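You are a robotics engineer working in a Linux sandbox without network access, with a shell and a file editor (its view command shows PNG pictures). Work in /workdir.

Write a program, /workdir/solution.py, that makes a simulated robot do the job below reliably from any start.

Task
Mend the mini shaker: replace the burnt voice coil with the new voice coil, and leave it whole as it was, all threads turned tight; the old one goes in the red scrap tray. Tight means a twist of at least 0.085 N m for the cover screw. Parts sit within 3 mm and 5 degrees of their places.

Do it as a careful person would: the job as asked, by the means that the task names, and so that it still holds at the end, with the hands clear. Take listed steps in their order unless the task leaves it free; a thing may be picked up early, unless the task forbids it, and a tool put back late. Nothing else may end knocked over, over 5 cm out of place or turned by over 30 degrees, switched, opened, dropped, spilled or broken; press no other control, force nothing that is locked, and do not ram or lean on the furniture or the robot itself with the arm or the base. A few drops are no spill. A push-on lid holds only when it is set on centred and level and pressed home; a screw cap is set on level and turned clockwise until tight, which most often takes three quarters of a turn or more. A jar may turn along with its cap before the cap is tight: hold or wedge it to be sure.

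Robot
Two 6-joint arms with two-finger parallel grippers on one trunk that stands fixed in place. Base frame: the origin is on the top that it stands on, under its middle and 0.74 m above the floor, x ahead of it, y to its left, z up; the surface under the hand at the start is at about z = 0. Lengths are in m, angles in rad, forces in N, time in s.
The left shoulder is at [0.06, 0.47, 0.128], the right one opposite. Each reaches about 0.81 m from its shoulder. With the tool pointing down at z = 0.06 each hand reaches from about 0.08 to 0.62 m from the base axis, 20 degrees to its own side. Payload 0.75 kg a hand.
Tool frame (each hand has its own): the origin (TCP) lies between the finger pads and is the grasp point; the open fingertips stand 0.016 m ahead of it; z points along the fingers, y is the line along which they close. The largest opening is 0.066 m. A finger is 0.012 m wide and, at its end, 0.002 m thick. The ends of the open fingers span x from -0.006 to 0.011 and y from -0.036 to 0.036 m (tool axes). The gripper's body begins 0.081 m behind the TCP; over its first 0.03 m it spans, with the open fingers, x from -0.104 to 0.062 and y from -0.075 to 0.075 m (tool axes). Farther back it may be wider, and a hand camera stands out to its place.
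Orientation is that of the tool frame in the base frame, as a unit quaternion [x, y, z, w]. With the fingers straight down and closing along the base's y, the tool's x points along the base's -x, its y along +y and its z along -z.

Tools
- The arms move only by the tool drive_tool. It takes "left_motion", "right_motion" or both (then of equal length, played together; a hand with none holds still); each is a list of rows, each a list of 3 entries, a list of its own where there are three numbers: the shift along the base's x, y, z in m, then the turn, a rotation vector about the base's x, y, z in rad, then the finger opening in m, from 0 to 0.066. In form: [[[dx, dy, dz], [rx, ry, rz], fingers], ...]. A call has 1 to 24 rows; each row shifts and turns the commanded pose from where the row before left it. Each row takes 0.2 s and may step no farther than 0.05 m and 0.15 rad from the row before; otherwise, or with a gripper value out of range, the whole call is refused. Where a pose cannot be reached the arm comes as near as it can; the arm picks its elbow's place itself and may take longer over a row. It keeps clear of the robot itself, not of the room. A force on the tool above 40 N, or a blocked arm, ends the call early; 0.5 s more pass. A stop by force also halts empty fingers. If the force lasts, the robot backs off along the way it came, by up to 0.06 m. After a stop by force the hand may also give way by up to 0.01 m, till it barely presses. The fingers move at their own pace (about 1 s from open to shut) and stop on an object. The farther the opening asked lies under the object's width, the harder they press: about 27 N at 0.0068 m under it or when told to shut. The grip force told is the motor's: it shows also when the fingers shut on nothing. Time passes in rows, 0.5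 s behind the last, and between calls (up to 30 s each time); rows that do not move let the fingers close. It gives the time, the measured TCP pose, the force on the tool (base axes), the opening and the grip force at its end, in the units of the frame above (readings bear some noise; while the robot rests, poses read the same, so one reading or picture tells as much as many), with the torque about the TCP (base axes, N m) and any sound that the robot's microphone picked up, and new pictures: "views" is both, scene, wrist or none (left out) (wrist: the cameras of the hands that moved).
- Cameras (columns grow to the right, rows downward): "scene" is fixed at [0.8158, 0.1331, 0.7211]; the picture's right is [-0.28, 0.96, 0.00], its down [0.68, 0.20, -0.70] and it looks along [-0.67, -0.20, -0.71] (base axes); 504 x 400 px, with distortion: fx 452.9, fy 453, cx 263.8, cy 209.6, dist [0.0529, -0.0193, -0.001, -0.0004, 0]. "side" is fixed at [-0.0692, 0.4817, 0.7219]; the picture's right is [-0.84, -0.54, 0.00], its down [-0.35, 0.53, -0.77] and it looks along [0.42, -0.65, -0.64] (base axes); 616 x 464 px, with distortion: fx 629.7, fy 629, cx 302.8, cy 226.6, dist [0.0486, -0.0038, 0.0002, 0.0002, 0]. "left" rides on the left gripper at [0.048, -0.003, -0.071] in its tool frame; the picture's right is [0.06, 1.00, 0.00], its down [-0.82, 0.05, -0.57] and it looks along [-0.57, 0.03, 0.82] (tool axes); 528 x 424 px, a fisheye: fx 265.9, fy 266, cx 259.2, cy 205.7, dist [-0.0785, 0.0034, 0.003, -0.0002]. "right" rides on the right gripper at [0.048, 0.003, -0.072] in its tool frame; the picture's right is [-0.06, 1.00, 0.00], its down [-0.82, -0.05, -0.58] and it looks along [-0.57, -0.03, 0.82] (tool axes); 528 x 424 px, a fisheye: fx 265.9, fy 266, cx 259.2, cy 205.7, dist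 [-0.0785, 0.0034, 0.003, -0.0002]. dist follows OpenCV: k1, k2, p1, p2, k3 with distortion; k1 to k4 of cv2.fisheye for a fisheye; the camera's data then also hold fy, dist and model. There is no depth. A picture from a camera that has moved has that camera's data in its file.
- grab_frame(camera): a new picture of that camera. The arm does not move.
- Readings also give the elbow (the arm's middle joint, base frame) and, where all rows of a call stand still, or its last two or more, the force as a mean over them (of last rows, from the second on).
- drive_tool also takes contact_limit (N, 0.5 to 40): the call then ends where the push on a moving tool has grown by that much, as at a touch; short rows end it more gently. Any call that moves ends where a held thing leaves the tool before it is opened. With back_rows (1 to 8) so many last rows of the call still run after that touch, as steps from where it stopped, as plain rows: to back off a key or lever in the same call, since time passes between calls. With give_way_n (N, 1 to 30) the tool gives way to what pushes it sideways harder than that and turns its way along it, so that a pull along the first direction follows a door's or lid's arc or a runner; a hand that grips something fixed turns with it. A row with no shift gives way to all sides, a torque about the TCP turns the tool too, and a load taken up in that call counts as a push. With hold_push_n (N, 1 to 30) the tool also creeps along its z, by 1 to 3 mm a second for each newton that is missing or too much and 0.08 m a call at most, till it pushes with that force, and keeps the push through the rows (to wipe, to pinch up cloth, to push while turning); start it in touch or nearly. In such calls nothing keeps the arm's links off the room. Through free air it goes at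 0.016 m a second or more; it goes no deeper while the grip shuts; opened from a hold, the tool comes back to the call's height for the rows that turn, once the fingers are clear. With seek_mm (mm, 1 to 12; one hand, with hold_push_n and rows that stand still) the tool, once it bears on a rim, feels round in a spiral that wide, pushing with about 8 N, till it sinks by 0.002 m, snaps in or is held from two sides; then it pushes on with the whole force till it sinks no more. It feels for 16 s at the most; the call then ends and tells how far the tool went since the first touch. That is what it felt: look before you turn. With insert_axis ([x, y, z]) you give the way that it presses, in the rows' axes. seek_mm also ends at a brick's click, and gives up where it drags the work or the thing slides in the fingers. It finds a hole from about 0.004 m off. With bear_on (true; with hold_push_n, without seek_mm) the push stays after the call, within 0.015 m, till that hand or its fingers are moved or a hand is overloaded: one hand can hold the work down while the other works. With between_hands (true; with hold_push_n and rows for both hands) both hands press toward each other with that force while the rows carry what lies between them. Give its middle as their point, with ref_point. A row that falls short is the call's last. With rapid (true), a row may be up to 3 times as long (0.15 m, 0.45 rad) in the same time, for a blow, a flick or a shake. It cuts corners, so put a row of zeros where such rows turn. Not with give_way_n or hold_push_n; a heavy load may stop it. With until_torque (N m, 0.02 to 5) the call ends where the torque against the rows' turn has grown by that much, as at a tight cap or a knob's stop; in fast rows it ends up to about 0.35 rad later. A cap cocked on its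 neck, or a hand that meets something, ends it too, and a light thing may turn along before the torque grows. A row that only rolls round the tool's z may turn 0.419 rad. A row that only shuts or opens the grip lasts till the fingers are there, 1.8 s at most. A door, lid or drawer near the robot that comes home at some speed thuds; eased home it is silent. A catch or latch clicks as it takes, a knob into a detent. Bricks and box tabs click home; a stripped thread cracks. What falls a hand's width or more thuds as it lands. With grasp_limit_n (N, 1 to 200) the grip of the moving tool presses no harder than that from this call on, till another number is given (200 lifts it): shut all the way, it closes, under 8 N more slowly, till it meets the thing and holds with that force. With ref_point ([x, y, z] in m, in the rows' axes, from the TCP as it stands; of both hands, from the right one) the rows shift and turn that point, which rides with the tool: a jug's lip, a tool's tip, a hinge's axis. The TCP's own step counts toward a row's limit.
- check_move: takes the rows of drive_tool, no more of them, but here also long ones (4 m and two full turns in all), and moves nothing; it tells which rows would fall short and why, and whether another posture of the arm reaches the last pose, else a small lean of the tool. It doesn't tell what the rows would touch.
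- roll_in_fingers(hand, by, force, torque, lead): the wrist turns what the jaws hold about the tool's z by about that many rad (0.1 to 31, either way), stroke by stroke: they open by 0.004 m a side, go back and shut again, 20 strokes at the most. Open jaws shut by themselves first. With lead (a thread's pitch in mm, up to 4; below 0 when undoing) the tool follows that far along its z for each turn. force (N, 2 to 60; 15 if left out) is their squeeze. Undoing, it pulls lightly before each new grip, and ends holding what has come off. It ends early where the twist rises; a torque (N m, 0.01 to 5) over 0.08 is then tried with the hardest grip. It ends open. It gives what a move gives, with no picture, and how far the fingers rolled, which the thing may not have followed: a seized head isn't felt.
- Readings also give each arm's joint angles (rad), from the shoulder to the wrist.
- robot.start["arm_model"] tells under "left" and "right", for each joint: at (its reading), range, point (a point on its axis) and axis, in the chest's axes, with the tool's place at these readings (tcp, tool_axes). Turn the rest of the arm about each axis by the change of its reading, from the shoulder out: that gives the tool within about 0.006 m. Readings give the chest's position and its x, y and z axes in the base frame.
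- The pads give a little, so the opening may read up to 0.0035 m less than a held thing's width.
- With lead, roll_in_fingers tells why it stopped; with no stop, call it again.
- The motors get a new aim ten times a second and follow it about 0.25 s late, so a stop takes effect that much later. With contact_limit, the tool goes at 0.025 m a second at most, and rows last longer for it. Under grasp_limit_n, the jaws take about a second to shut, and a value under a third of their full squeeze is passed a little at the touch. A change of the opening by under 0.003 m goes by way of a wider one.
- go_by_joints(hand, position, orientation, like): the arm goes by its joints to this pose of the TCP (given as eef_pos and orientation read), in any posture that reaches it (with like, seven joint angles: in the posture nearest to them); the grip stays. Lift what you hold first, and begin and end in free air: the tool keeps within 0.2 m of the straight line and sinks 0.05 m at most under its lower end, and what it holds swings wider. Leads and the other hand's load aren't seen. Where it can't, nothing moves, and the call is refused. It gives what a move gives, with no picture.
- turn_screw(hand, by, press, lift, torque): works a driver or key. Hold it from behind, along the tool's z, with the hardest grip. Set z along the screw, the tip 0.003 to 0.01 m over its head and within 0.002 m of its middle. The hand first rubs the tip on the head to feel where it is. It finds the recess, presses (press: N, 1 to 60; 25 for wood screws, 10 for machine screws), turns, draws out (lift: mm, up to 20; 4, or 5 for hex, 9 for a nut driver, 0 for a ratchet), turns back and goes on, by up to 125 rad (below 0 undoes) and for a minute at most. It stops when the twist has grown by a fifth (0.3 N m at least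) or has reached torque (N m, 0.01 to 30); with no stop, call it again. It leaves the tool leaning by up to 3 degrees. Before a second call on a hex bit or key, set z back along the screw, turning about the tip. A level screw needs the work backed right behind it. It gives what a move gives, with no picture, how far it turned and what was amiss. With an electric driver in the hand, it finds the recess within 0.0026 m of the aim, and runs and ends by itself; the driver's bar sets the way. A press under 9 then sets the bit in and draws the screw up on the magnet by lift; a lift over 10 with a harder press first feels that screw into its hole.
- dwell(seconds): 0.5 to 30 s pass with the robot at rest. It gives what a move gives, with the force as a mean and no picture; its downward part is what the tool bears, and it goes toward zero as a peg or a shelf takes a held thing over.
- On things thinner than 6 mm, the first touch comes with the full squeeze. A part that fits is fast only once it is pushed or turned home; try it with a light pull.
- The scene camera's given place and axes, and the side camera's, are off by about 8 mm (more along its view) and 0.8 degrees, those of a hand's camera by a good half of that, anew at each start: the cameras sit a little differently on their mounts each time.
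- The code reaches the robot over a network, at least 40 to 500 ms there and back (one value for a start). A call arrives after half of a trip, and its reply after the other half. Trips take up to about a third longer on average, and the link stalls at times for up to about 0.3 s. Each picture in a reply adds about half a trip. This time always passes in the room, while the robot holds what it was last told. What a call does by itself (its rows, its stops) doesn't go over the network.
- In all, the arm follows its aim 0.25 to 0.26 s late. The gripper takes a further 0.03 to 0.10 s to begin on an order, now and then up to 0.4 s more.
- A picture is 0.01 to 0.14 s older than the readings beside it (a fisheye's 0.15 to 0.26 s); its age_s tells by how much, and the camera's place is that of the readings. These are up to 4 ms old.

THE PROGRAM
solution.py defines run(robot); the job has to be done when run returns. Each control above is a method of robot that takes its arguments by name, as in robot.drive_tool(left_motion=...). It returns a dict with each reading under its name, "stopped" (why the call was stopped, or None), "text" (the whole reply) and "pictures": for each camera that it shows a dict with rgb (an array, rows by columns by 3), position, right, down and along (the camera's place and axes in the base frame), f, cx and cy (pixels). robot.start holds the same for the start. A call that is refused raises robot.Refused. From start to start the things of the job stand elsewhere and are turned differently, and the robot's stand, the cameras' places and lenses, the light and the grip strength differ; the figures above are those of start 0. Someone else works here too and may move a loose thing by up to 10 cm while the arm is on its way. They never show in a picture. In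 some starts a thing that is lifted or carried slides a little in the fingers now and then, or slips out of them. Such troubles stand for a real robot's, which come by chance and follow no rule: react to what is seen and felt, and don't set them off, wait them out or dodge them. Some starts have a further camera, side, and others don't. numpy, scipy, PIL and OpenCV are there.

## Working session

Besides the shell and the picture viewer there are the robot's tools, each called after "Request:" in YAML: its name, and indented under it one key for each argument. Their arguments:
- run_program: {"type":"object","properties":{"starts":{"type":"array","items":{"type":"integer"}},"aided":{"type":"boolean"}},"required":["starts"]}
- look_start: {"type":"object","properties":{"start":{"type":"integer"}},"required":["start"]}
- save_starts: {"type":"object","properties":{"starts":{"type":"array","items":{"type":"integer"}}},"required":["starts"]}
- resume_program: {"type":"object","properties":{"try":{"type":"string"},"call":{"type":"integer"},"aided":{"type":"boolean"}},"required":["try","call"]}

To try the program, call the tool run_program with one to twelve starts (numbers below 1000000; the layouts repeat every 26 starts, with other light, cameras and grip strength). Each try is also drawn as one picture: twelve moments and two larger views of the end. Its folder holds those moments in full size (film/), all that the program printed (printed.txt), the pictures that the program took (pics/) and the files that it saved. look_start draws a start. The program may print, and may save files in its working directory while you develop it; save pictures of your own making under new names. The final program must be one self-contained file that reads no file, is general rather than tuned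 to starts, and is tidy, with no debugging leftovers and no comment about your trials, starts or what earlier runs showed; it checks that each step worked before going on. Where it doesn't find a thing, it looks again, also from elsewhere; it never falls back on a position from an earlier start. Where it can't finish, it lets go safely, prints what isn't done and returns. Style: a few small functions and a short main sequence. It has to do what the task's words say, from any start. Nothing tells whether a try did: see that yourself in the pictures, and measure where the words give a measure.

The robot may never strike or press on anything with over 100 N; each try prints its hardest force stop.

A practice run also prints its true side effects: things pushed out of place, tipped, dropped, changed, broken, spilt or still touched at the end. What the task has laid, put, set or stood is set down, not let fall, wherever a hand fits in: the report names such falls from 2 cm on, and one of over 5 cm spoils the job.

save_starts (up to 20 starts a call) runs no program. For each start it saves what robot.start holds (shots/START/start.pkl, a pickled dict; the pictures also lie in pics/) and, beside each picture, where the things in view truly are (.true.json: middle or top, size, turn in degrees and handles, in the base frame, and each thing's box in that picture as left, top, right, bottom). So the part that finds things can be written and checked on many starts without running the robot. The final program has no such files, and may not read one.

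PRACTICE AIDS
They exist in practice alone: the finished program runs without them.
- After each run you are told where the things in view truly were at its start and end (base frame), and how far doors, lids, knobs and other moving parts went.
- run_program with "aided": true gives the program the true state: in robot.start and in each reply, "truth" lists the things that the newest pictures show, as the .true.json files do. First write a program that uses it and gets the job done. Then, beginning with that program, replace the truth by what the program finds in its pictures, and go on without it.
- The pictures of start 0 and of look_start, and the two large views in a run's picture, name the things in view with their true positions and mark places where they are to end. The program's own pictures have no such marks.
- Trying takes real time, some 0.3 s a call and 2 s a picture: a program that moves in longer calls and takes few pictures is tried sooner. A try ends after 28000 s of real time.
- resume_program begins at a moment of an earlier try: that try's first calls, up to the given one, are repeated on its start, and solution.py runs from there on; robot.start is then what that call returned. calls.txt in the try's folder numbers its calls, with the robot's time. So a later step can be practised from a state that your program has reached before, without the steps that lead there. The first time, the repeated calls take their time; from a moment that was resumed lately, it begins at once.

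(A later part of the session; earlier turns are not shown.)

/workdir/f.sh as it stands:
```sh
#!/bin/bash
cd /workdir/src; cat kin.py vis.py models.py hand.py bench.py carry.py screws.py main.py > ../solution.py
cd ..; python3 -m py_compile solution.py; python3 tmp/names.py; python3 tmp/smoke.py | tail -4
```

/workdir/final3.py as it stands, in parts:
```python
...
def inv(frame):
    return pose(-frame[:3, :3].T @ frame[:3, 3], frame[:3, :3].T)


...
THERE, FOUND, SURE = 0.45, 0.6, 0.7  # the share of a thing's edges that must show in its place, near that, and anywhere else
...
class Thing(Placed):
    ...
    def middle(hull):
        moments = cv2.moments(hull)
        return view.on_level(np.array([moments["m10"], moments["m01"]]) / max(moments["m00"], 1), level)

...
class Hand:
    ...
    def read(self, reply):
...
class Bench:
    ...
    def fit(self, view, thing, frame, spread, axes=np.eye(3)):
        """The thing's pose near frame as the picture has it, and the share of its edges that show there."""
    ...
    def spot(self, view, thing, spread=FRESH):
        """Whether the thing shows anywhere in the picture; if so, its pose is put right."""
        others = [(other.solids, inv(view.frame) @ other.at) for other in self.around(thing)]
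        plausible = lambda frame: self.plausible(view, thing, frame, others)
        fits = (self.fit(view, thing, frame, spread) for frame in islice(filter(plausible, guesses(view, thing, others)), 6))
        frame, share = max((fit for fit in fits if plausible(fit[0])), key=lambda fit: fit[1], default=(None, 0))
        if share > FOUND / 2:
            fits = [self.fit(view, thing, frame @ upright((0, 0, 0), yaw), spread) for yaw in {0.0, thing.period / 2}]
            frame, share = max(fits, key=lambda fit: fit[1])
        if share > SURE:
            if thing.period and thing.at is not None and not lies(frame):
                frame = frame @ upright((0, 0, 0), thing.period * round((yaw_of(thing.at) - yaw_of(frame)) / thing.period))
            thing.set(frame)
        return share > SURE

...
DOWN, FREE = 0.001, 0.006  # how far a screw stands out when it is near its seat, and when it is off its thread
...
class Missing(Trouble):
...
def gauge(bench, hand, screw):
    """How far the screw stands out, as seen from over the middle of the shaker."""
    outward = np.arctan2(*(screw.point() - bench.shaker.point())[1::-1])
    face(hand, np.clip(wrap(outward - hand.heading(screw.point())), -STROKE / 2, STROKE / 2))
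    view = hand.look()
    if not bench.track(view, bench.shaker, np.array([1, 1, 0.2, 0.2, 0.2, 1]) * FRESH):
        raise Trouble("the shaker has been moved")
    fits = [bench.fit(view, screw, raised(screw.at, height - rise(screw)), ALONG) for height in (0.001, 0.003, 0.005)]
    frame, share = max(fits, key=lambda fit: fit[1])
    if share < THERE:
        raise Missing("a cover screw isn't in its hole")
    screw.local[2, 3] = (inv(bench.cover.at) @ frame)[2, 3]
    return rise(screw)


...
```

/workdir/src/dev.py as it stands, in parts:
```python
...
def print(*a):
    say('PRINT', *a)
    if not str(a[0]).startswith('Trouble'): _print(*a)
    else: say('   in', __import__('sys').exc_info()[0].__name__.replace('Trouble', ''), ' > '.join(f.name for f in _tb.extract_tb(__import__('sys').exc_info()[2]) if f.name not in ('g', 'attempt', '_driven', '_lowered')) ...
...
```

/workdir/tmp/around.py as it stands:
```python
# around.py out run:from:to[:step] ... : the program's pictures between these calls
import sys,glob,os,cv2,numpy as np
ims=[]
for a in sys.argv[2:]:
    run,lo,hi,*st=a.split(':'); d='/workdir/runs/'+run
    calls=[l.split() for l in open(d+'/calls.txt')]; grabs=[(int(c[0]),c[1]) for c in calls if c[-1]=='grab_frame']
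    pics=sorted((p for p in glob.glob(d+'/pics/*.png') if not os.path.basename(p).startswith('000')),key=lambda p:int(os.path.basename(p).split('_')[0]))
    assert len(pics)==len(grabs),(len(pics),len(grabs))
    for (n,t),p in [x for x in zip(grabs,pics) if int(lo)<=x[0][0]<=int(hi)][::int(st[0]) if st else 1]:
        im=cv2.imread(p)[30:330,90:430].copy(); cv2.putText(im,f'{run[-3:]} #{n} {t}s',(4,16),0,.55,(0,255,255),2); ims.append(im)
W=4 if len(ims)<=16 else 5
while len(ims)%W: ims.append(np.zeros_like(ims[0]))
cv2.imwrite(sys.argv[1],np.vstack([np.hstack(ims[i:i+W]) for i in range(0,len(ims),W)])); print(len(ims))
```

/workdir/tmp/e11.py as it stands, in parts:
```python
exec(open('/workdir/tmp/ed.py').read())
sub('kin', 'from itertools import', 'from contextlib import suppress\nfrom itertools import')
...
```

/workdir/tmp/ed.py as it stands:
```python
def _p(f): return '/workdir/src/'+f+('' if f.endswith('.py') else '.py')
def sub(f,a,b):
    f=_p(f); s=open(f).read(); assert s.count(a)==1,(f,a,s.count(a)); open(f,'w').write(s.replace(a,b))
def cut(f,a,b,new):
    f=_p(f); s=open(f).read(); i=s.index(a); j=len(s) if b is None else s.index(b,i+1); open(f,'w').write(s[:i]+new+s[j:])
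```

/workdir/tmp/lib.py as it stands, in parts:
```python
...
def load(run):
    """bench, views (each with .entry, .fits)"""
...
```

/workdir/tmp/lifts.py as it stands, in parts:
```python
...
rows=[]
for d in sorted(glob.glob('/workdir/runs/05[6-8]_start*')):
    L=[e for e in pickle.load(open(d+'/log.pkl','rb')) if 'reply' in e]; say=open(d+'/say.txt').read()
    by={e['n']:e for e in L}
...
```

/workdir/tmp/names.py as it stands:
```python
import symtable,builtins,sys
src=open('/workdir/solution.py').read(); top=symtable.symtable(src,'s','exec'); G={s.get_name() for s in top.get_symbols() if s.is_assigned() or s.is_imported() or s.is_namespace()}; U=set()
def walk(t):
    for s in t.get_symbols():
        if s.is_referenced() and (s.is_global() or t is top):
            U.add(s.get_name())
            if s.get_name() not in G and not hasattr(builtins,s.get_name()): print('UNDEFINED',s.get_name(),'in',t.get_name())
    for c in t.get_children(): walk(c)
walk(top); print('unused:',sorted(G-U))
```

View /workdir/tmp/d.png

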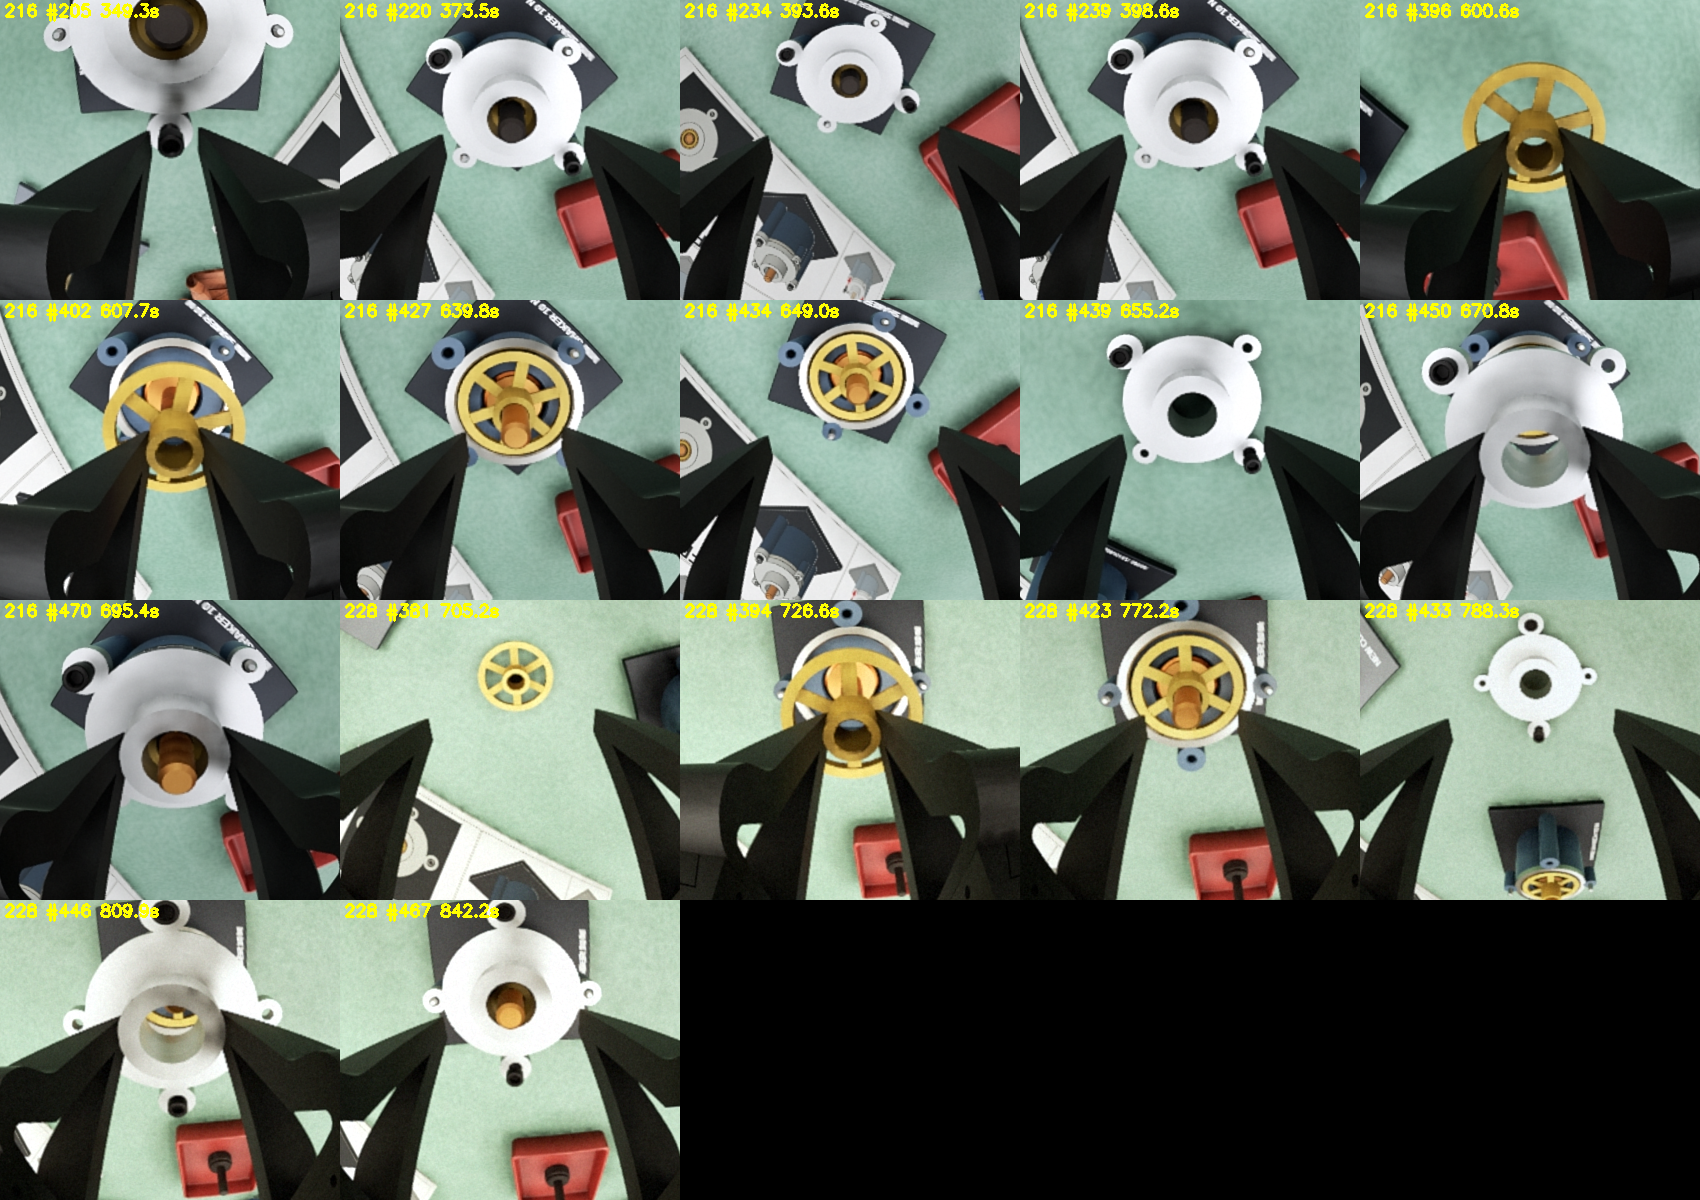

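```bash
cd /workdir; python3 - <<'E'
import glob,re,numpy as np
G=[]
for d in sorted(glob.glob('runs/05[6-8]_start*')):
    lines=open(d+'/say.txt').read().split('\n')
    for i,l in enumerate(lines):
        m=re.match(r'\[(\d+) \d+\] gauge cover screw -> (\S+)',l)
        if not m: continue
        F=[re.search(r'fit cover screw (\S+) at \[(.*?)\]',x) for x in lines[i-3:i]]
        if not all(F): continue
        sh=np.array([float(f[1]) for f in F]); z=np.array([float(f[2].split()[2]) for f in F])
        G.append((sh,float(m[2])*1e3+z-z[sh.argmax()],float(m[2])*1e3))
low=[g for g in G if g[2]<1]
for bonus in (40,60):
    D=np.array([g[1][np.argmax(g[0]+bonus*g[1]/1e3)]-g[2] for g in low]); S=[g[0][np.argmax(g[0]+bonus*g[1]/1e3)] for g in G]
    print(bonus,len(low),np.percentile(D,[50,90,99,100]).round(2),'least share',min(S),min(g[0].max() for g in G))
exec(open('tmp/ed.py').read())
sub('screws','''    """How far the screw stands out, as seen from over the middle of the shaker."""''','''    """How far the screw stands out, seen from over the shaker's middle. Its dark shank lures fits down, so high ones count more."""''')
sub('screws','''    frame, share = max(fits, key=lambda fit: fit[1])
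    if share < THERE:
        raise Missing("a cover screw isn't in its hole")
''','''    if all(share < THERE for _, share in fits):
        raise Missing("a cover screw isn't in its hole")
    frame, _ = max(fits, key=lambda fit: fit[1] + 40 * fit[0][2, 3])
''')
sub('screws','''    """How far the screw stands out, seen from over the shaker's middle. Its dark shank lures fits down, so high ones count more."""''','''    """How far the screw stands out, as seen from over the shaker's middle. Of fits that are about as good, the highest counts."""''')
E
grep -n "THERE *[,=]" src/*.py | head -3; ./f.sh 2>&1 | cut -c1-80; cp solution.py final4.py; diff final3.py final4.py; awk 'length>130' solution.py | wc -l
```

```text
40 289 [0.2 0.2 0.3 0.3] least share 0.65 0.65
60 289 [0.2 0.2 0.3 0.3] least share 0.65 0.65
src/models.py:10:THERE, FOUND, SURE = 0.45, 0.6, 0.7  # the share of a thing's edges that must show in its place, near that, and anywhere else
unused: ['DOWEL_Y', 'run']
Trouble: enough.
Trouble: enough.
Trouble: enough.
Not done: finding the shaker, looking over the bench, undoing the first screw, u
1445c1445
<     """How far the screw stands out, as seen from over the middle of the shaker."""
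---
>     """How far the screw stands out, as seen from over the shaker's middle. Of fits that are about as good, the highest counts."""
1452,1453c1452
<     frame, share = max(fits, key=lambda fit: fit[1])
<     if share < THERE:
---
>     if all(share < THERE for _, share in fits):
1454a1454
>     frame, _ = max(fits, key=lambda fit: fit[1] + 40 * fit[0][2, 3])
0
```

```bash
cd /workdir; python3 - <<'E'
import pickle,glob,re,numpy as np
exec(open('tmp/ed.py').read())
sub('screws','''    if all(share < THERE for _, share in fits):
        raise Missing("a cover screw isn't in its hole")
    frame, _ = max(fits, key=lambda fit: fit[1] + 40 * fit[0][2, 3])
    screw.local[2, 3] = (inv(bench.cover.at) @ frame)[2, 3]
''','''    found = [((inv(bench.cover.at) @ frame)[2, 3], share) for frame, share in fits if share >= THERE]
    if not found:
        raise Missing("a cover screw isn't in its hole")
    screw.local[2, 3], _ = max(found, key=lambda fit: (fit[0] > FREE / 2, fit[1]))  # a low fit may lie on the bared shank
''')
sub('screws','''as seen from over the shaker's middle. Of fits that are about as good, the highest counts."""''','''as seen from over the middle of the shaker."""''')
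E_=[];ch=0
for d in sorted(glob.glob('runs/05[6-8]_start*')):
    by={e['n']:e for e in pickle.load(open(d+'/log.pkl','rb')) if 'reply' in e}
    lines=open(d+'/say.txt').read().split('\n')
    for i,l in enumerate(lines):
        m=re.match(r'\[(\d+) \d+\] gauge cover screw -> (\S+)',l)
        if not m: continue
        F=[re.search(r'fit cover screw (\S+) at \[(.*?)\]',x) for x in lines[i-3:i]]
        T=[t for t in by[int(m[1])]['reply'].get('truth',[]) if t['name']=='cover screw' and 'centre' in t]
        if not all(F) or not T: continue
        sh=np.array([float(f[1]) for f in F]); P=np.array([[float(v) for v in f[2].split()] for f in F]); old=float(m[2])*1e3
        h=old+P[:,2]-P[sh.argmax(),2]; t=min(T,key=lambda t:np.hypot(*(np.array(t['centre'][:2])*1e3-P[0,:2])))
        new=max([(a,s) for a,s in zip(h,sh) if s>=.45],key=lambda f:(f[0]>3,f[1]))[0]
        E_.append(new-(t['centre'][2]*1e3-70.2)); ch+=old<1 and abs(new-old)>1e-6
E_=np.array(E_); print(len(E_),'low',(E_<-1.7).sum(),'high',(E_>1.7).sum(),'seated readings changed',ch)
E
./f.sh 2>&1 | cut -c1-60; cp solution.py final4.py; diff final3.py final4.py; awk 'length>130' solution.py | wc -l
```

```text
1016 low 5 high 0 seated readings changed 0
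unused: ['DOWEL_Y', 'run']
Trouble: enough.
Trouble: enough.
Trouble: enough.
Not done: finding the shaker, looking over the bench, undoin
1452,1453c1452,1453
<     frame, share = max(fits, key=lambda fit: fit[1])
<     if share < THERE:
---
>     found = [((inv(bench.cover.at) @ frame)[2, 3], share) for frame, share in fits if share >= THERE]
>     if not found:
1455c1455
<     screw.local[2, 3] = (inv(bench.cover.at) @ frame)[2, 3]
---
>     screw.local[2, 3], _ = max(found, key=lambda fit: (fit[0] > FREE / 2, fit[1]))  # a low fit may lie on the bared shank
0
```

Request:
run_program:
  starts: [236,237,239,240,243,244,250,252,253,257]
  aided: false

```text
start 236: the program ran to its end; ended at 1665 s after 1144 calls; force stops 0; side effects: none; picture: runs/063_start236/film.png
truly, at the start (base frame, m): mini shaker body middle [0.306, -0.099, 0.038], turned -134.0 degrees; new voice coil middle [0.218, -0.283, 0.012], turned 170.0 degrees; flexure ring middle [0.306, -0.099, 0.072], turned -134.0 degrees; shaker cover middle [0.306, -0.099, 0.079], turned -134.0 degrees; cover screw middle [0.337, -0.067, 0.07], turned -134.0 degrees; cover screw middle [0.276, -0.131, 0.07], turned -134.0 degrees; burnt voice coil middle [0.306, -0.099, 0.074], turned -134.0 degrees; red scrap tray top [0.342, 0.258, 0.004], turned -86.0 degrees; t-handle hex key middle [0.379, -0.379, 0.059], turned 4.0 degrees; red scrap tray middle [0.342, 0.258, 0.015], turned -86.0 degrees; spares board middle [0.357, -0.34, 0.02], turned -86.0 degrees; shaker leaflet middle [0.58, -0.046, 0.133], turned -88.0 degrees; red shop towel middle [0.62, 0.306, 0.023], its own corners [[0.692, 0.294, 0.011], [0.677, 0.224, 0.001], [0.648, 0.249, 0.02], [0.576, 0.405,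 0.001]], 21% lying open; blue shop towel middle [0.35, 0.438, 0.016], its own corners [[0.361, 0.476, 0.001], [0.429, 0.432, 0.019], [0.403, 0.453, 0.019], [0.229, 0.484, 0.001]], 29% lying open
truly, at the end (base frame, m): mini shaker body middle [0.306, -0.099, 0.038], turned -134.0 degrees; new voice coil middle [0.306, -0.099, 0.074], turned -44.0 degrees; flexure ring middle [0.307, -0.099, 0.072], turned -132.0 degrees; shaker cover middle [0.306, -0.099, 0.079], turned -134.0 degrees; cover screw middle [0.336, -0.068, 0.07], turned -19.0 degrees; cover screw middle [0.276, -0.131, 0.07], turned 55.0 degrees; burnt voice coil middle [0.342, 0.257, 0.035], turned -103.0 degrees; red scrap tray top [0.342, 0.258, 0.004], turned -86.0 degrees; t-handle hex key middle [0.382, -0.378, 0.059], turned 1.0 degrees; blue shop towel middle [0.35, 0.438, 0.016], its own corners [[0.361, 0.476, 0.001], [0.429, 0.432, 0.019], [0.403, 0.453, 0.019], [0.229, 0.484, 0.001]], 29% lying open; spares board middle [0.358, -0.34, 0.02], turned -86.0 degrees; red plug middle [0.219, -0.572, 0.007], turned 90.0 degrees; yellow plug middle [0.219, -0.596, 0.007], turned 90.0 degrees; red scrap tray middle [0.342, 0.258, 0.015], turned -86.0 degrees; green plug middle [0.219, -0.62, 0.007], turned 90.0 degrees; blue plug middle [0.219, -0.64, 0.007], turned -90.0 degrees
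Trouble: the new coil won't go into its place.
Trouble: the new coil doesn't sit right.
Trouble: the cover screw can't be found.
The shaker is mended.

start 237: the program ran to its end; ended at 1549 s after 933 calls; force stops 0; side effects: none; picture: runs/063_start237/film.png
truly, at the start (base frame, m): mini shaker body middle [0.316, -0.108, 0.038], turned -53.0 degrees; new voice coil middle [0.318, -0.187, 0.016], turned 8.0 degrees; flexure ring middle [0.316, -0.108, 0.072], turned -53.0 degrees; shaker cover middle [0.316, -0.108, 0.079], turned -53.0 degrees; cover screw middle [0.289, -0.073, 0.07], turned -53.0 degrees; cover screw middle [0.343, -0.143, 0.07], turned -53.0 degrees; burnt voice coil middle [0.316, -0.108, 0.074], turned -53.0 degrees; red scrap tray top [0.242, 0.074, 0.004], turned -173.0 degrees; t-handle hex key middle [0.318, -0.366, 0.059], turned 5.0 degrees; red scrap tray middle [0.242, 0.074, 0.015], turned -173.0 degrees; shaker leaflet middle [0.571, -0.011, 0.133], turned -90.0 degrees; spares board middle [0.295, -0.328, 0.02], turned -85.0 degrees; orange t-shirt middle [0.571, -0.377, 0.03], its own corners (two of the hem, then the upper outer ends) [[0.539, -0.388, 0.009], [0.564, -0.395, 0.001], [0.629, -0.463, 0.001], [0.544, -0.277, 0.002]], the middle of its top edge [0.614, -0.36, 0.002], 22% lying open; red shop towel middle [0.57, 0.356, 0.023], its own corners [[0.642, 0.344, 0.011], [0.627, 0.274, 0.001], [0.598, 0.299, 0.02], [0.526, 0.455, 0.001]], 21% lying open; red lead middle [0.412, -0.521, 0.003]; red plug middle [0.169, -0.522, 0.007], turned 90.0 degrees
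truly, at the end (base frame, m): mini shaker body middle [0.316, -0.113, 0.038], turned -51.0 degrees; new voice coil middle [0.316, -0.112, 0.074], turned 176.0 degrees; shaker cover middle [0.316, -0.112, 0.079], turned -52.0 degrees; cover screw middle [0.289, -0.078, 0.07], turned 53.0 degrees; cover screw middle [0.344, -0.147, 0.07], turned 96.0 degrees; burnt voice coil middle [0.243, 0.079, 0.035], turned -33.0 degrees; red scrap tray top [0.242, 0.074, 0.004], turned -173.0 degrees; t-handle hex key middle [0.319, -0.366, 0.059], turned 5.0 degrees; spares board middle [0.296, -0.328, 0.02], turned -85.0 degrees; red plug middle [0.169, -0.522, 0.007], turned 90.0 degrees; blue shop towel middle [0.3, 0.488, 0.016], its own corners [[0.311, 0.526, 0.001], [0.379, 0.483, 0.019], [0.353, 0.503, 0.019], [0.179, 0.534, 0.001]], 29% lying open; yellow plug middle [0.169, -0.546, 0.007], turned 90.0 degrees; green plug middle [0.169, -0.57, 0.007], turned 90.0 degrees; blue plug middle [0.169, -0.59, 0.007], turned -90.0 degrees; white plug middle [0.169, -0.618, 0.007], turned 90.0 degrees; red lead middle [0.412, -0.521, 0.003]
Trouble: the right hand was stopped in row 14 (right hand): the held thing left the tool; the commanded pose is now the measured one.
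Trouble: the right hand was stopped in row 1 (right hand): the held thing left the tool; the commanded pose is now the measured one.
The shaker is mended.

start 239: the program ran to its end; ended at 1199 s after 793 calls; force stops 0; side effects: none; picture: runs/063_start239/film.png
truly, at the start (base frame, m): mini shaker body middle [0.359, -0.158, 0.038], turned -99.0 degrees; new voice coil middle [0.361, -0.045, 0.031], turned -100.0 degrees; flexure ring middle [0.359, -0.158, 0.072], turned -99.0 degrees; shaker cover middle [0.359, -0.158, 0.079], turned -99.0 degrees; cover screw middle [0.366, -0.114, 0.07], turned -99.0 degrees; cover screw middle [0.352, -0.201, 0.07], turned -99.0 degrees; burnt voice coil middle [0.359, -0.158, 0.074], turned -99.0 degrees; red scrap tray top [0.379, 0.267, 0.004], turned -76.0 degrees; red scrap tray middle [0.379, 0.267, 0.015], turned -76.0 degrees; t-handle hex key middle [0.359, -0.428, 0.059], turned -1.0 degrees; shaker leaflet middle [0.595, -0.076, 0.133], turned -88.0 degrees; spares board middle [0.34, -0.388, 0.02], turned -91.0 degrees; red shop towel middle [0.62, 0.306, 0.023], its own corners [[0.692, 0.294, 0.011], [0.677, 0.224, 0.001], [0.648, 0.249, 0.02], [0.576, 0.405, 0.001]], 21% lying open; blue shop towel middle [0.35, 0.438, 0.016], its own corners [[0.361, 0.476, 0.001], [0.429, 0.432, 0.019], [0.403, 0.453, 0.019], [0.229, 0.484, 0.001]], 29% lying open
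truly, at the end (base frame, m): mini shaker body middle [0.362, -0.156, 0.038], turned -97.0 degrees; new voice coil middle [0.362, -0.157, 0.074], turned -109.0 degrees; shaker cover middle [0.362, -0.156, 0.079], turned -97.0 degrees; cover screw middle [0.367, -0.113, 0.07], turned 77.0 degrees; cover screw middle [0.356, -0.2, 0.07], turned 93.0 degrees; burnt voice coil middle [0.379, 0.267, 0.035], turned -25.0 degrees; red scrap tray top [0.379, 0.267, 0.004], turned -76.0 degrees; t-handle hex key middle [0.357, -0.43, 0.059], turned -1.0 degrees; spares board middle [0.34, -0.39, 0.02], turned -91.0 degrees; blue shop towel middle [0.35, 0.438, 0.016], its own corners [[0.361, 0.476, 0.001], [0.429, 0.432, 0.019], [0.403, 0.453, 0.019], [0.229, 0.484, 0.001]], 29% lying open; red plug middle [0.219, -0.572, 0.007], turned 90.0 degrees; yellow plug middle [0.219, -0.596, 0.007], turned 90.0 degrees; green plug middle [0.219, -0.62, 0.007], turned 90.0 degrees; red scrap tray middle [0.379, 0.267, 0.015], turned -76.0 degrees; blue plug middle [0.219, -0.64, 0.007], turned -90.0 degrees; white plug middle [0.219, -0.668, 0.007], turned 90.0 degrees
Trouble: the hex key has slipped in the fingers.
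The shaker is mended.

start 240: the program ran to its end; ended at 1587 s after 981 calls; force stops 0; side effects: none; picture: runs/063_start240/film.png
truly, at the start (base frame, m): mini shaker body middle [0.383, -0.185, 0.038], turned -87.0 degrees; new voice coil middle [0.207, -0.325, 0.012], turned 98.0 degrees; flexure ring middle [0.383, -0.185, 0.072], turned -87.0 degrees; shaker cover middle [0.383, -0.185, 0.079], turned -87.0 degrees; cover screw middle [0.38, -0.141, 0.07], turned -87.0 degrees; cover screw middle [0.385, -0.229, 0.07], turned -87.0 degrees; burnt voice coil middle [0.383, -0.185, 0.074], turned -87.0 degrees; red scrap tray top [0.327, 0.002, 0.004], turned 112.0 degrees; red scrap tray middle [0.327, 0.002, 0.015], turned 112.0 degrees; t-handle hex key middle [0.37, -0.405, 0.059], turned 0.0 degrees; spares board middle [0.35, -0.365, 0.02], turned -90.0 degrees; shaker leaflet middle [0.601, -0.088, 0.133], turned -90.0 degrees; red plug middle [0.219, -0.572, 0.007], turned 90.0 degrees; yellow plug middle [0.219, -0.596, 0.007], turned 90.0 degrees; green plug middle [0.219, -0.62, 0.007], turned 90.0 degrees
truly, at the end (base frame, m): mini shaker body middle [0.382, -0.181, 0.038], turned -90.0 degrees; new voice coil middle [0.383, -0.181, 0.074], turned 129.0 degrees; flexure ring middle [0.383, -0.181, 0.072], turned -89.0 degrees; shaker cover middle [0.382, -0.181, 0.079], turned -90.0 degrees; cover screw middle [0.382, -0.137, 0.07], turned 73.0 degrees; cover screw middle [0.382, -0.225, 0.07], turned 84.0 degrees; burnt voice coil middle [0.328, 0.005, 0.035], turned -75.0 degrees; red scrap tray top [0.327, 0.002, 0.004], turned 112.0 degrees; t-handle hex key middle [0.374, -0.406, 0.059], turned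 0.0 degrees; blue shop towel middle [0.35, 0.438, 0.016], its own corners [[0.361, 0.476, 0.001], [0.429, 0.433, 0.019], [0.403, 0.454, 0.019], [0.228, 0.484, 0.001]], 29% lying open; spares board middle [0.353, -0.366, 0.02], turned -89.0 degrees; red plug middle [0.219, -0.572, 0.007], turned 90.0 degrees; yellow plug middle [0.219, -0.596, 0.007], turned 90.0 degrees; green plug middle [0.219, -0.62, 0.007], turned 90.0 degrees; blue plug middle [0.219, -0.64, 0.007], turned -90.0 degrees; white plug middle [0.219, -0.668, 0.007], turned 90.0 degrees
Trouble: the right hand was stopped in row 14 (right hand): the held thing left the tool; the commanded pose is now the measured one.
Trouble: the new coil has slipped in the fingers.
Trouble: the new coil has slipped in the fingers.
The shaker is mended.

start 243: the program ran to its end; ended at 1150 s after 779 calls; force stops 0; side effects: none; picture: runs/063_start243/film.png
truly, at the start (base frame, m): mini shaker body middle [0.306, -0.02, 0.038], turned -61.0 degrees; new voice coil middle [0.347, -0.273, 0.031], turned 132.0 degrees; flexure ring middle [0.306, -0.02, 0.072], turned -61.0 degrees; shaker cover middle [0.306, -0.02, 0.079], turned -61.0 degrees; cover screw middle [0.284, 0.018, 0.07], turned -61.0 degrees; cover screw middle [0.327, -0.058, 0.07], turned -61.0 degrees; burnt voice coil middle [0.306, -0.02, 0.074], turned -61.0 degrees; red scrap tray top [0.342, 0.218, 0.004], turned -66.0 degrees; red scrap tray middle [0.342, 0.218, 0.015], turned -66.0 degrees; shaker leaflet middle [0.614, -0.097, 0.133], turned -87.0 degrees; blue shop towel middle [0.35, 0.438, 0.016], its own corners [[0.361, 0.476, 0.001], [0.429, 0.432, 0.019], [0.403, 0.453, 0.019], [0.229, 0.484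, 0.001]], 29% lying open; t-handle hex key middle [0.323, -0.436, 0.059], turned -11.0 degrees; spares board middle [0.312, -0.392, 0.02], turned -101.0 degrees; red shop towel middle [0.62, 0.306, 0.023], its own corners [[0.692, 0.294, 0.011], [0.677, 0.224, 0.001], [0.648, 0.249, 0.02], [0.576, 0.405, 0.001]], 21% lying open
truly, at the end (base frame, m): mini shaker body middle [0.304, -0.017, 0.038], turned -61.0 degrees; new voice coil middle [0.304, -0.017, 0.074], turned 161.0 degrees; flexure ring middle [0.304, -0.016, 0.072], turned -61.0 degrees; shaker cover middle [0.304, -0.017, 0.079], turned -61.0 degrees; cover screw middle [0.283, 0.021, 0.07], turned -15.0 degrees; cover screw middle [0.325, -0.056, 0.07], turned -2.0 degrees; burnt voice coil middle [0.343, 0.218, 0.035], turned -39.0 degrees; red scrap tray top [0.342, 0.218, 0.004], turned -66.0 degrees; t-handle hex key middle [0.323, -0.435, 0.059], turned -12.0 degrees; spares board middle [0.312, -0.393, 0.02], turned -101.0 degrees; blue shop towel middle [0.35, 0.438, 0.016], its own corners [[0.361, 0.476, 0.001], [0.429, 0.432, 0.019], [0.403, 0.453, 0.019], [0.229, 0.484, 0.001]], 29% lying open; red plug middle [0.219, -0.572, 0.007], turned 90.0 degrees; yellow plug middle [0.219, -0.596, 0.007], turned 90.0 degrees; green plug middle [0.219, -0.62, 0.007], turned 90.0 degrees; blue plug middle [0.219, -0.64, 0.007], turned -90.0 degrees; red scrap tray middle [0.342, 0.218, 0.015], turned -66.0 degrees
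The shaker is mended.

start 244: the program ran to its end; ended at 1602 s after 1007 calls; force stops 0; side effects: none; picture: runs/063_start244/film.png
truly, at the start (base frame, m): mini shaker body middle [0.29, -0.147, 0.038], turned -44.0 degrees; new voice coil middle [0.378, -0.305, 0.039], turned 71.0 degrees; flexure ring middle [0.29, -0.147, 0.072], turned -44.0 degrees; shaker cover middle [0.29, -0.147, 0.079], turned -44.0 degrees; cover screw middle [0.259, -0.117, 0.07], turned -44.0 degrees; cover screw middle [0.322, -0.178, 0.07], turned -44.0 degrees; burnt voice coil middle [0.29, -0.147, 0.074], turned -44.0 degrees; red scrap tray top [0.307, 0.179, 0.004], turned -107.0 degrees; t-handle hex key middle [0.369, -0.377, 0.059], turned 16.0 degrees; spares board middle [0.338, -0.344, 0.02], turned -74.0 degrees; red scrap tray middle [0.307, 0.179, 0.015], turned -107.0 degrees; shaker leaflet middle [0.56, -0.061, 0.133], turned -89.0 degrees; orange t-shirt middle [0.571, -0.427, 0.03], its own corners (two of the hem, then the upper outer ends) [[0.539, -0.438, 0.009], [0.565, -0.445, 0.001], [0.629, -0.513, 0.001], [0.544, -0.327, 0.002]], the middle of its top edge [0.615, -0.41, 0.002], 22% lying open; red lead middle [0.412, -0.57, 0.003]; yellow lead middle [0.412, -0.594, 0.003]; red plug middle [0.169, -0.572, 0.007], turned 90.0 degrees
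truly, at the end (base frame, m): mini shaker body middle [0.287, -0.151, 0.038], turned -45.0 degrees; new voice coil middle [0.288, -0.151, 0.074], turned 98.0 degrees; flexure ring middle [0.288, -0.151, 0.072], turned -44.0 degrees; shaker cover middle [0.287, -0.151, 0.079], turned -45.0 degrees; cover screw middle [0.256, -0.12, 0.07], turned 61.0 degrees; cover screw middle [0.319, -0.182, 0.07], turned -117.0 degrees; burnt voice coil middle [0.31, 0.177, 0.035], turned 21.0 degrees; red scrap tray top [0.307, 0.179, 0.004], turned -107.0 degrees; t-handle hex key middle [0.367, -0.377, 0.059], turned 17.0 degrees; blue shop towel middle [0.3, 0.438, 0.016], its own corners [[0.311, 0.476, 0.001], [0.379, 0.433, 0.019], [0.353, 0.454, 0.019], [0.178, 0.484, 0.001]], 29% lying open; spares board middle [0.337, -0.345, 0.02], turned -74.0 degrees; red plug middle [0.169, -0.572, 0.007], turned 90.0 degrees; yellow plug middle [0.169, -0.596, 0.007], turned 90.0 degrees; green plug middle [0.169, -0.62, 0.007], turned 90.0 degrees; blue plug middle [0.169, -0.64, 0.007], turned -90.0 degrees; red scrap tray middle [0.307, 0.179, 0.015], turned -107.0 degrees
Trouble: the right hand was stopped in row 2 (right hand): the held thing left the tool; the commanded pose is now the measured one.
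Trouble: a cover screw isn't in its hole.
Trouble: a place is out of the left hand's reach.
The shaker is mended.

start 250: the program ran to its end; ended at 1320 s after 770 calls; force stops 0; side effects: none; picture: runs/063_start250/film.png
truly, at the start (base frame, m): mini shaker body middle [0.214, 0.053, 0.038], turned -140.0 degrees; new voice coil middle [0.216, -0.22, 0.031], turned 170.0 degrees; flexure ring middle [0.214, 0.053, 0.072], turned -140.0 degrees; shaker cover middle [0.214, 0.053, 0.079], turned -140.0 degrees; cover screw middle [0.248, 0.081, 0.07], turned -140.0 degrees; cover screw middle [0.18, 0.024, 0.07], turned -140.0 degrees; burnt voice coil middle [0.214, 0.053, 0.074], turned -140.0 degrees; red scrap tray top [0.325, 0.249, 0.004], turned -97.0 degrees; shaker leaflet middle [0.542, 0.004, 0.133], turned -91.0 degrees; red scrap tray middle [0.325, 0.249, 0.015], turned -97.0 degrees; blue shop towel middle [0.3, 0.438, 0.016], its own corners [[0.311, 0.476, 0.001], [0.379, 0.433, 0.019], [0.353, 0.453, 0.019], [0.179, 0.484, 0.001]], 29% lying open; red shop towel middle [0.57, 0.306, 0.023], its own corners [[0.642, 0.294, 0.011], [0.627, 0.224, 0.001], [0.598, 0.249, 0.02], [0.526, 0.405, 0.001]], 21% lying open; t-handle hex key middle [0.328, -0.433, 0.059], turned -28.0 degrees; spares board middle [0.329, -0.388, 0.02], turned -118.0 degrees
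truly, at the end (base frame, m): mini shaker body middle [0.21, 0.055, 0.038], turned -143.0 degrees; new voice coil middle [0.209, 0.056, 0.074], turned -176.0 degrees; flexure ring middle [0.21, 0.055, 0.072], turned -142.0 degrees; shaker cover middle [0.21, 0.055, 0.079], turned -143.0 degrees; cover screw middle [0.245, 0.082, 0.07], turned -45.0 degrees; cover screw middle [0.175, 0.028, 0.07], turned -32.0 degrees; burnt voice coil middle [0.328, 0.247, 0.035], turned -65.0 degrees; red scrap tray top [0.325, 0.249, 0.004], turned -97.0 degrees; t-handle hex key middle [0.328, -0.431, 0.059], turned -29.0 degrees; blue shop towel middle [0.3, 0.438, 0.016], its own corners [[0.311, 0.476, 0.001], [0.379, 0.433, 0.019], [0.353, 0.453, 0.019], [0.179, 0.484, 0.001]], 29% lying open; spares board middle [0.33, -0.387, 0.02], turned -118.0 degrees; red plug middle [0.169, -0.572, 0.007], turned 90.0 degrees; yellow plug middle [0.169, -0.596, 0.007], turned 90.0 degrees; red scrap tray middle [0.325, 0.249, 0.015], turned -97.0 degrees; green plug middle [0.169, -0.62, 0.007], turned 90.0 degrees; blue plug middle [0.169, -0.64, 0.007], turned -90.0 degrees
The shaker is mended.

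start 252: the program ran to its end; ended at 1493 s after 804 calls; force stops 0; side effects: none; picture: runs/063_start252/film.png
truly, at the start (base frame, m): mini shaker body middle [0.394, -0.131, 0.038], turned -113.0 degrees; new voice coil middle [0.276, 0.032, 0.031], turned 0.0 degrees; flexure ring middle [0.394, -0.131, 0.072], turned -113.0 degrees; shaker cover middle [0.394, -0.131, 0.079], turned -113.0 degrees; cover screw middle [0.411, -0.09, 0.07], turned -113.0 degrees; cover screw middle [0.377, -0.171, 0.07], turned -113.0 degrees; burnt voice coil middle [0.394, -0.131, 0.074], turned -113.0 degrees; red scrap tray top [0.39, 0.211, 0.004], turned -91.0 degrees; red scrap tray middle [0.39, 0.211, 0.015], turned -91.0 degrees; t-handle hex key middle [0.401, -0.368, 0.059], turned 5.0 degrees; shaker leaflet middle [0.603, -0.033, 0.133], turned -88.0 degrees; spares board middle [0.377, -0.329, 0.02], turned -85.0 degrees; red shop towel middle [0.62, 0.306, 0.023], its own corners [[0.692, 0.294, 0.011], [0.677, 0.224, 0.001], [0.648, 0.249, 0.02], [0.576, 0.405, 0.001]], 21% lying open; blue shop towel middle [0.35, 0.438, 0.016], its own corners [[0.361, 0.476, 0.001], [0.429, 0.432, 0.019], [0.403, 0.453, 0.019], [0.229, 0.484, 0.001]], 29% lying open
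truly, at the end (base frame, m): mini shaker body middle [0.393, -0.132, 0.038], turned -114.0 degrees; new voice coil middle [0.394, -0.132, 0.074], turned -22.0 degrees; flexure ring middle [0.394, -0.132, 0.072], turned -114.0 degrees; shaker cover middle [0.393, -0.132, 0.079], turned -114.0 degrees; cover screw middle [0.411, -0.092, 0.07], turned -22.0 degrees; cover screw middle [0.375, -0.173, 0.07], turned 37.0 degrees; burnt voice coil middle [0.392, 0.212, 0.035], turned -41.0 degrees; red scrap tray top [0.39, 0.211, 0.004], turned -91.0 degrees; t-handle hex key middle [0.397, -0.369, 0.059], turned 5.0 degrees; blue shop towel middle [0.35, 0.438, 0.016], its own corners [[0.361, 0.476, 0.001], [0.429, 0.432, 0.019], [0.403, 0.453, 0.019], [0.229, 0.484, 0.001]], 29% lying open; red plug middle [0.219, -0.572, 0.007], turned 90.0 degrees; spares board middle [0.376, -0.33, 0.02], turned -86.0 degrees; yellow plug middle [0.219, -0.596, 0.007], turned 90.0 degrees; green plug middle [0.219, -0.62, 0.007], turned 90.0 degrees; blue plug middle [0.219, -0.64, 0.007], turned -90.0 degrees; white plug middle [0.219, -0.668, 0.007], turned 90.0 degrees
The shaker is mended.

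start 253: the program ran to its end; ended at 1123 s after 763 calls; force stops 0; side effects: none; picture: runs/063_start253/film.png
truly, at the start (base frame, m): mini shaker body middle [0.323, -0.108, 0.038], turned -50.0 degrees; new voice coil middle [0.221, 0.098, 0.031], turned -98.0 degrees; flexure ring middle [0.323, -0.108, 0.072], turned -50.0 degrees; shaker cover middle [0.323, -0.108, 0.079], turned -50.0 degrees; cover screw middle [0.294, -0.074, 0.07], turned -50.0 degrees; cover screw middle [0.351, -0.142, 0.07], turned -50.0 degrees; burnt voice coil middle [0.323, -0.108, 0.074], turned -50.0 degrees; red scrap tray top [0.338, 0.122, 0.004], turned -117.0 degrees; red scrap tray middle [0.338, 0.122, 0.015], turned -117.0 degrees; shaker leaflet middle [0.562, 0.028, 0.133], turned -89.0 degrees; t-handle hex key middle [0.346, -0.367, 0.059], turned -3.0 degrees; spares board middle [0.329, -0.326, 0.02], turned -93.0 degrees; orange t-shirt middle [0.571, -0.377, 0.03], its own corners (two of the hem, then the upper outer ends) [[0.539, -0.388, 0.009], [0.564, -0.395, 0.001], [0.629, -0.463, 0.001], [0.544, -0.277, 0.002]], the middle of its top edge [0.614, -0.36, 0.002], 22% lying open; red shop towel middle [0.57, 0.356, 0.023], its own corners [[0.642, 0.344, 0.011], [0.627, 0.274, 0.001], [0.598, 0.299, 0.02], [0.526, 0.455, 0.001]], 21% lying open; red lead middle [0.412, -0.521, 0.003]
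truly, at the end (base frame, m): mini shaker body middle [0.322, -0.108, 0.038], turned -49.0 degrees; new voice coil middle [0.322, -0.109, 0.074], turned -113.0 degrees; flexure ring middle [0.322, -0.109, 0.072], turned -50.0 degrees; shaker cover middle [0.323, -0.108, 0.079], turned -50.0 degrees; cover screw middle [0.294, -0.075, 0.07], turned 36.0 degrees; cover screw middle [0.351, -0.142, 0.07], turned 39.0 degrees; burnt voice coil middle [0.341, 0.121, 0.035], turned -35.0 degrees; red scrap tray top [0.338, 0.121, 0.004], turned -117.0 degrees; t-handle hex key middle [0.345, -0.367, 0.059], turned -5.0 degrees; red plug middle [0.169, -0.522, 0.007], turned 90.0 degrees; blue shop towel middle [0.3, 0.488, 0.016], its own corners [[0.311, 0.526, 0.001], [0.379, 0.483, 0.019], [0.353, 0.503, 0.019], [0.179, 0.534, 0.001]], 29% lying open; spares board middle [0.329, -0.326, 0.02], turned -93.0 degrees; yellow plug middle [0.169, -0.546, 0.007], turned 90.0 degrees; green plug middle [0.169, -0.57, 0.007], turned 90.0 degrees; blue plug middle [0.169, -0.59, 0.007], turned -90.0 degrees; white plug middle [0.169, -0.618, 0.007], turned 90.0 degrees
The shaker is mended.

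start 257: the program ran to its end; ended at 1379 s after 895 calls; force stops 0; side effects: none; picture: runs/063_start257/film.png
truly, at the start (base frame, m): mini shaker body middle [0.339, 0.008, 0.038], turned -112.0 degrees; new voice coil middle [0.357, -0.221, 0.031], turned -171.0 degrees; flexure ring middle [0.339, 0.008, 0.072], turned -112.0 degrees; shaker cover middle [0.339, 0.008, 0.079], turned -112.0 degrees; cover screw middle [0.355, 0.049, 0.07], turned -112.0 degrees; cover screw middle [0.323, -0.032, 0.07], turned -112.0 degrees; burnt voice coil middle [0.339, 0.008, 0.074], turned -112.0 degrees; red scrap tray top [0.373, 0.235, 0.004], turned -89.0 degrees; red scrap tray middle [0.373, 0.235, 0.015], turned -89.0 degrees; shaker leaflet middle [0.609, -0.045, 0.133], turned -96.0 degrees; blue shop towel middle [0.35, 0.438, 0.016], its own corners [[0.361, 0.476, 0.001], [0.429, 0.432, 0.019], [0.403, 0.453, 0.019], [0.229, 0.484, 0.001]], 29% lying open; red shop towel middle [0.62, 0.306, 0.023], its own corners [[0.692, 0.294, 0.011], [0.677, 0.224, 0.001], [0.648, 0.249, 0.02], [0.576, 0.405, 0.001]], 21% lying open; t-handle hex key middle [0.344, -0.449, 0.059], turned -31.0 degrees; spares board middle [0.347, -0.404, 0.02], turned -121.0 degrees
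truly, at the end (base frame, m): mini shaker body middle [0.334, 0.022, 0.038], turned -100.0 degrees; new voice coil middle [0.334, 0.022, 0.074], turned 81.0 degrees; flexure ring middle [0.334, 0.022, 0.072], turned -101.0 degrees; shaker cover middle [0.334, 0.022, 0.079], turned -100.0 degrees; cover screw middle [0.342, 0.065, 0.07], turned -26.0 degrees; cover screw middle [0.326, -0.021, 0.07], turned 3.0 degrees; burnt voice coil middle [0.374, 0.234, 0.035], turned -82.0 degrees; red scrap tray top [0.373, 0.234, 0.004], turned -89.0 degrees; t-handle hex key middle [0.344, -0.449, 0.059], turned -30.0 degrees; blue shop towel middle [0.35, 0.438, 0.016], its own corners [[0.361, 0.476, 0.001], [0.429, 0.432, 0.019], [0.403, 0.453, 0.019], [0.229, 0.484, 0.001]], 29% lying open; spares board middle [0.347, -0.404, 0.02], turned -121.0 degrees; red plug middle [0.219, -0.572, 0.007], turned 90.0 degrees; yellow plug middle [0.219, -0.596, 0.007], turned 90.0 degrees; green plug middle [0.219, -0.62, 0.007], turned 90.0 degrees; red scrap tray middle [0.373, 0.234, 0.015], turned -89.0 degrees; blue plug middle [0.219, -0.64, 0.007], turned -90.0 degrees
The shaker is mended.
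```

```bash
cd /workdir; cmp solution.py final4.py; python3 - <<'E'
import glob,os,cv2,numpy as np
def load(s):
    d=f'/workdir/runs/063_start{s}'; calls=[l.split() for l in open(d+'/calls.txt')]
    grabs=[int(c[0]) for c in calls if c[-1]=='grab_frame']; jumps=[int(c[0]) for c in calls if c[-1]=='go_by_joints'][2:-1]
    pics=sorted((p for p in glob.glob(d+'/pics/*.png') if not os.path.basename(p).startswith('000')),key=lambda p:int(os.path.basename(p).split('_')[0]))
    return grabs,jumps,pics
rows=[]
for s in (236,237,239,240,244):
    grabs,jumps,pics=load(s); print(s,jumps)
    for j in jumps:
        k=int(np.searchsorted(grabs,j)); row=[]
        for i in (k-2,k-1,k,k+1):
            im=cv2.resize(cv2.imread(pics[i])[20:340,70:450],(228,192)); cv2.putText(im,f'{s} #{grabs[i]}',(4,14),0,.5,(0,255,255),2); row.append(im)
        rows.append(np.hstack(row))
if len(rows)%2: rows.append(np.zeros_like(rows[0]))
cv2.imwrite('tmp/e.png',np.vstack([np.hstack([rows[i],np.full((192,12,3),255,np.uint8),rows[i+1]]) for i in range(0,len(rows),2)]))
E
python3 tmp/around.py tmp/f.png 063_start237:440:540:3 063_start239:400:470:3
```

```text
236 [493, 674, 836, 908]
237 [239, 391]
239 [604, 619, 757]
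240 [133, 448, 518]
244 [430, 486, 563, 645, 731]
12
```

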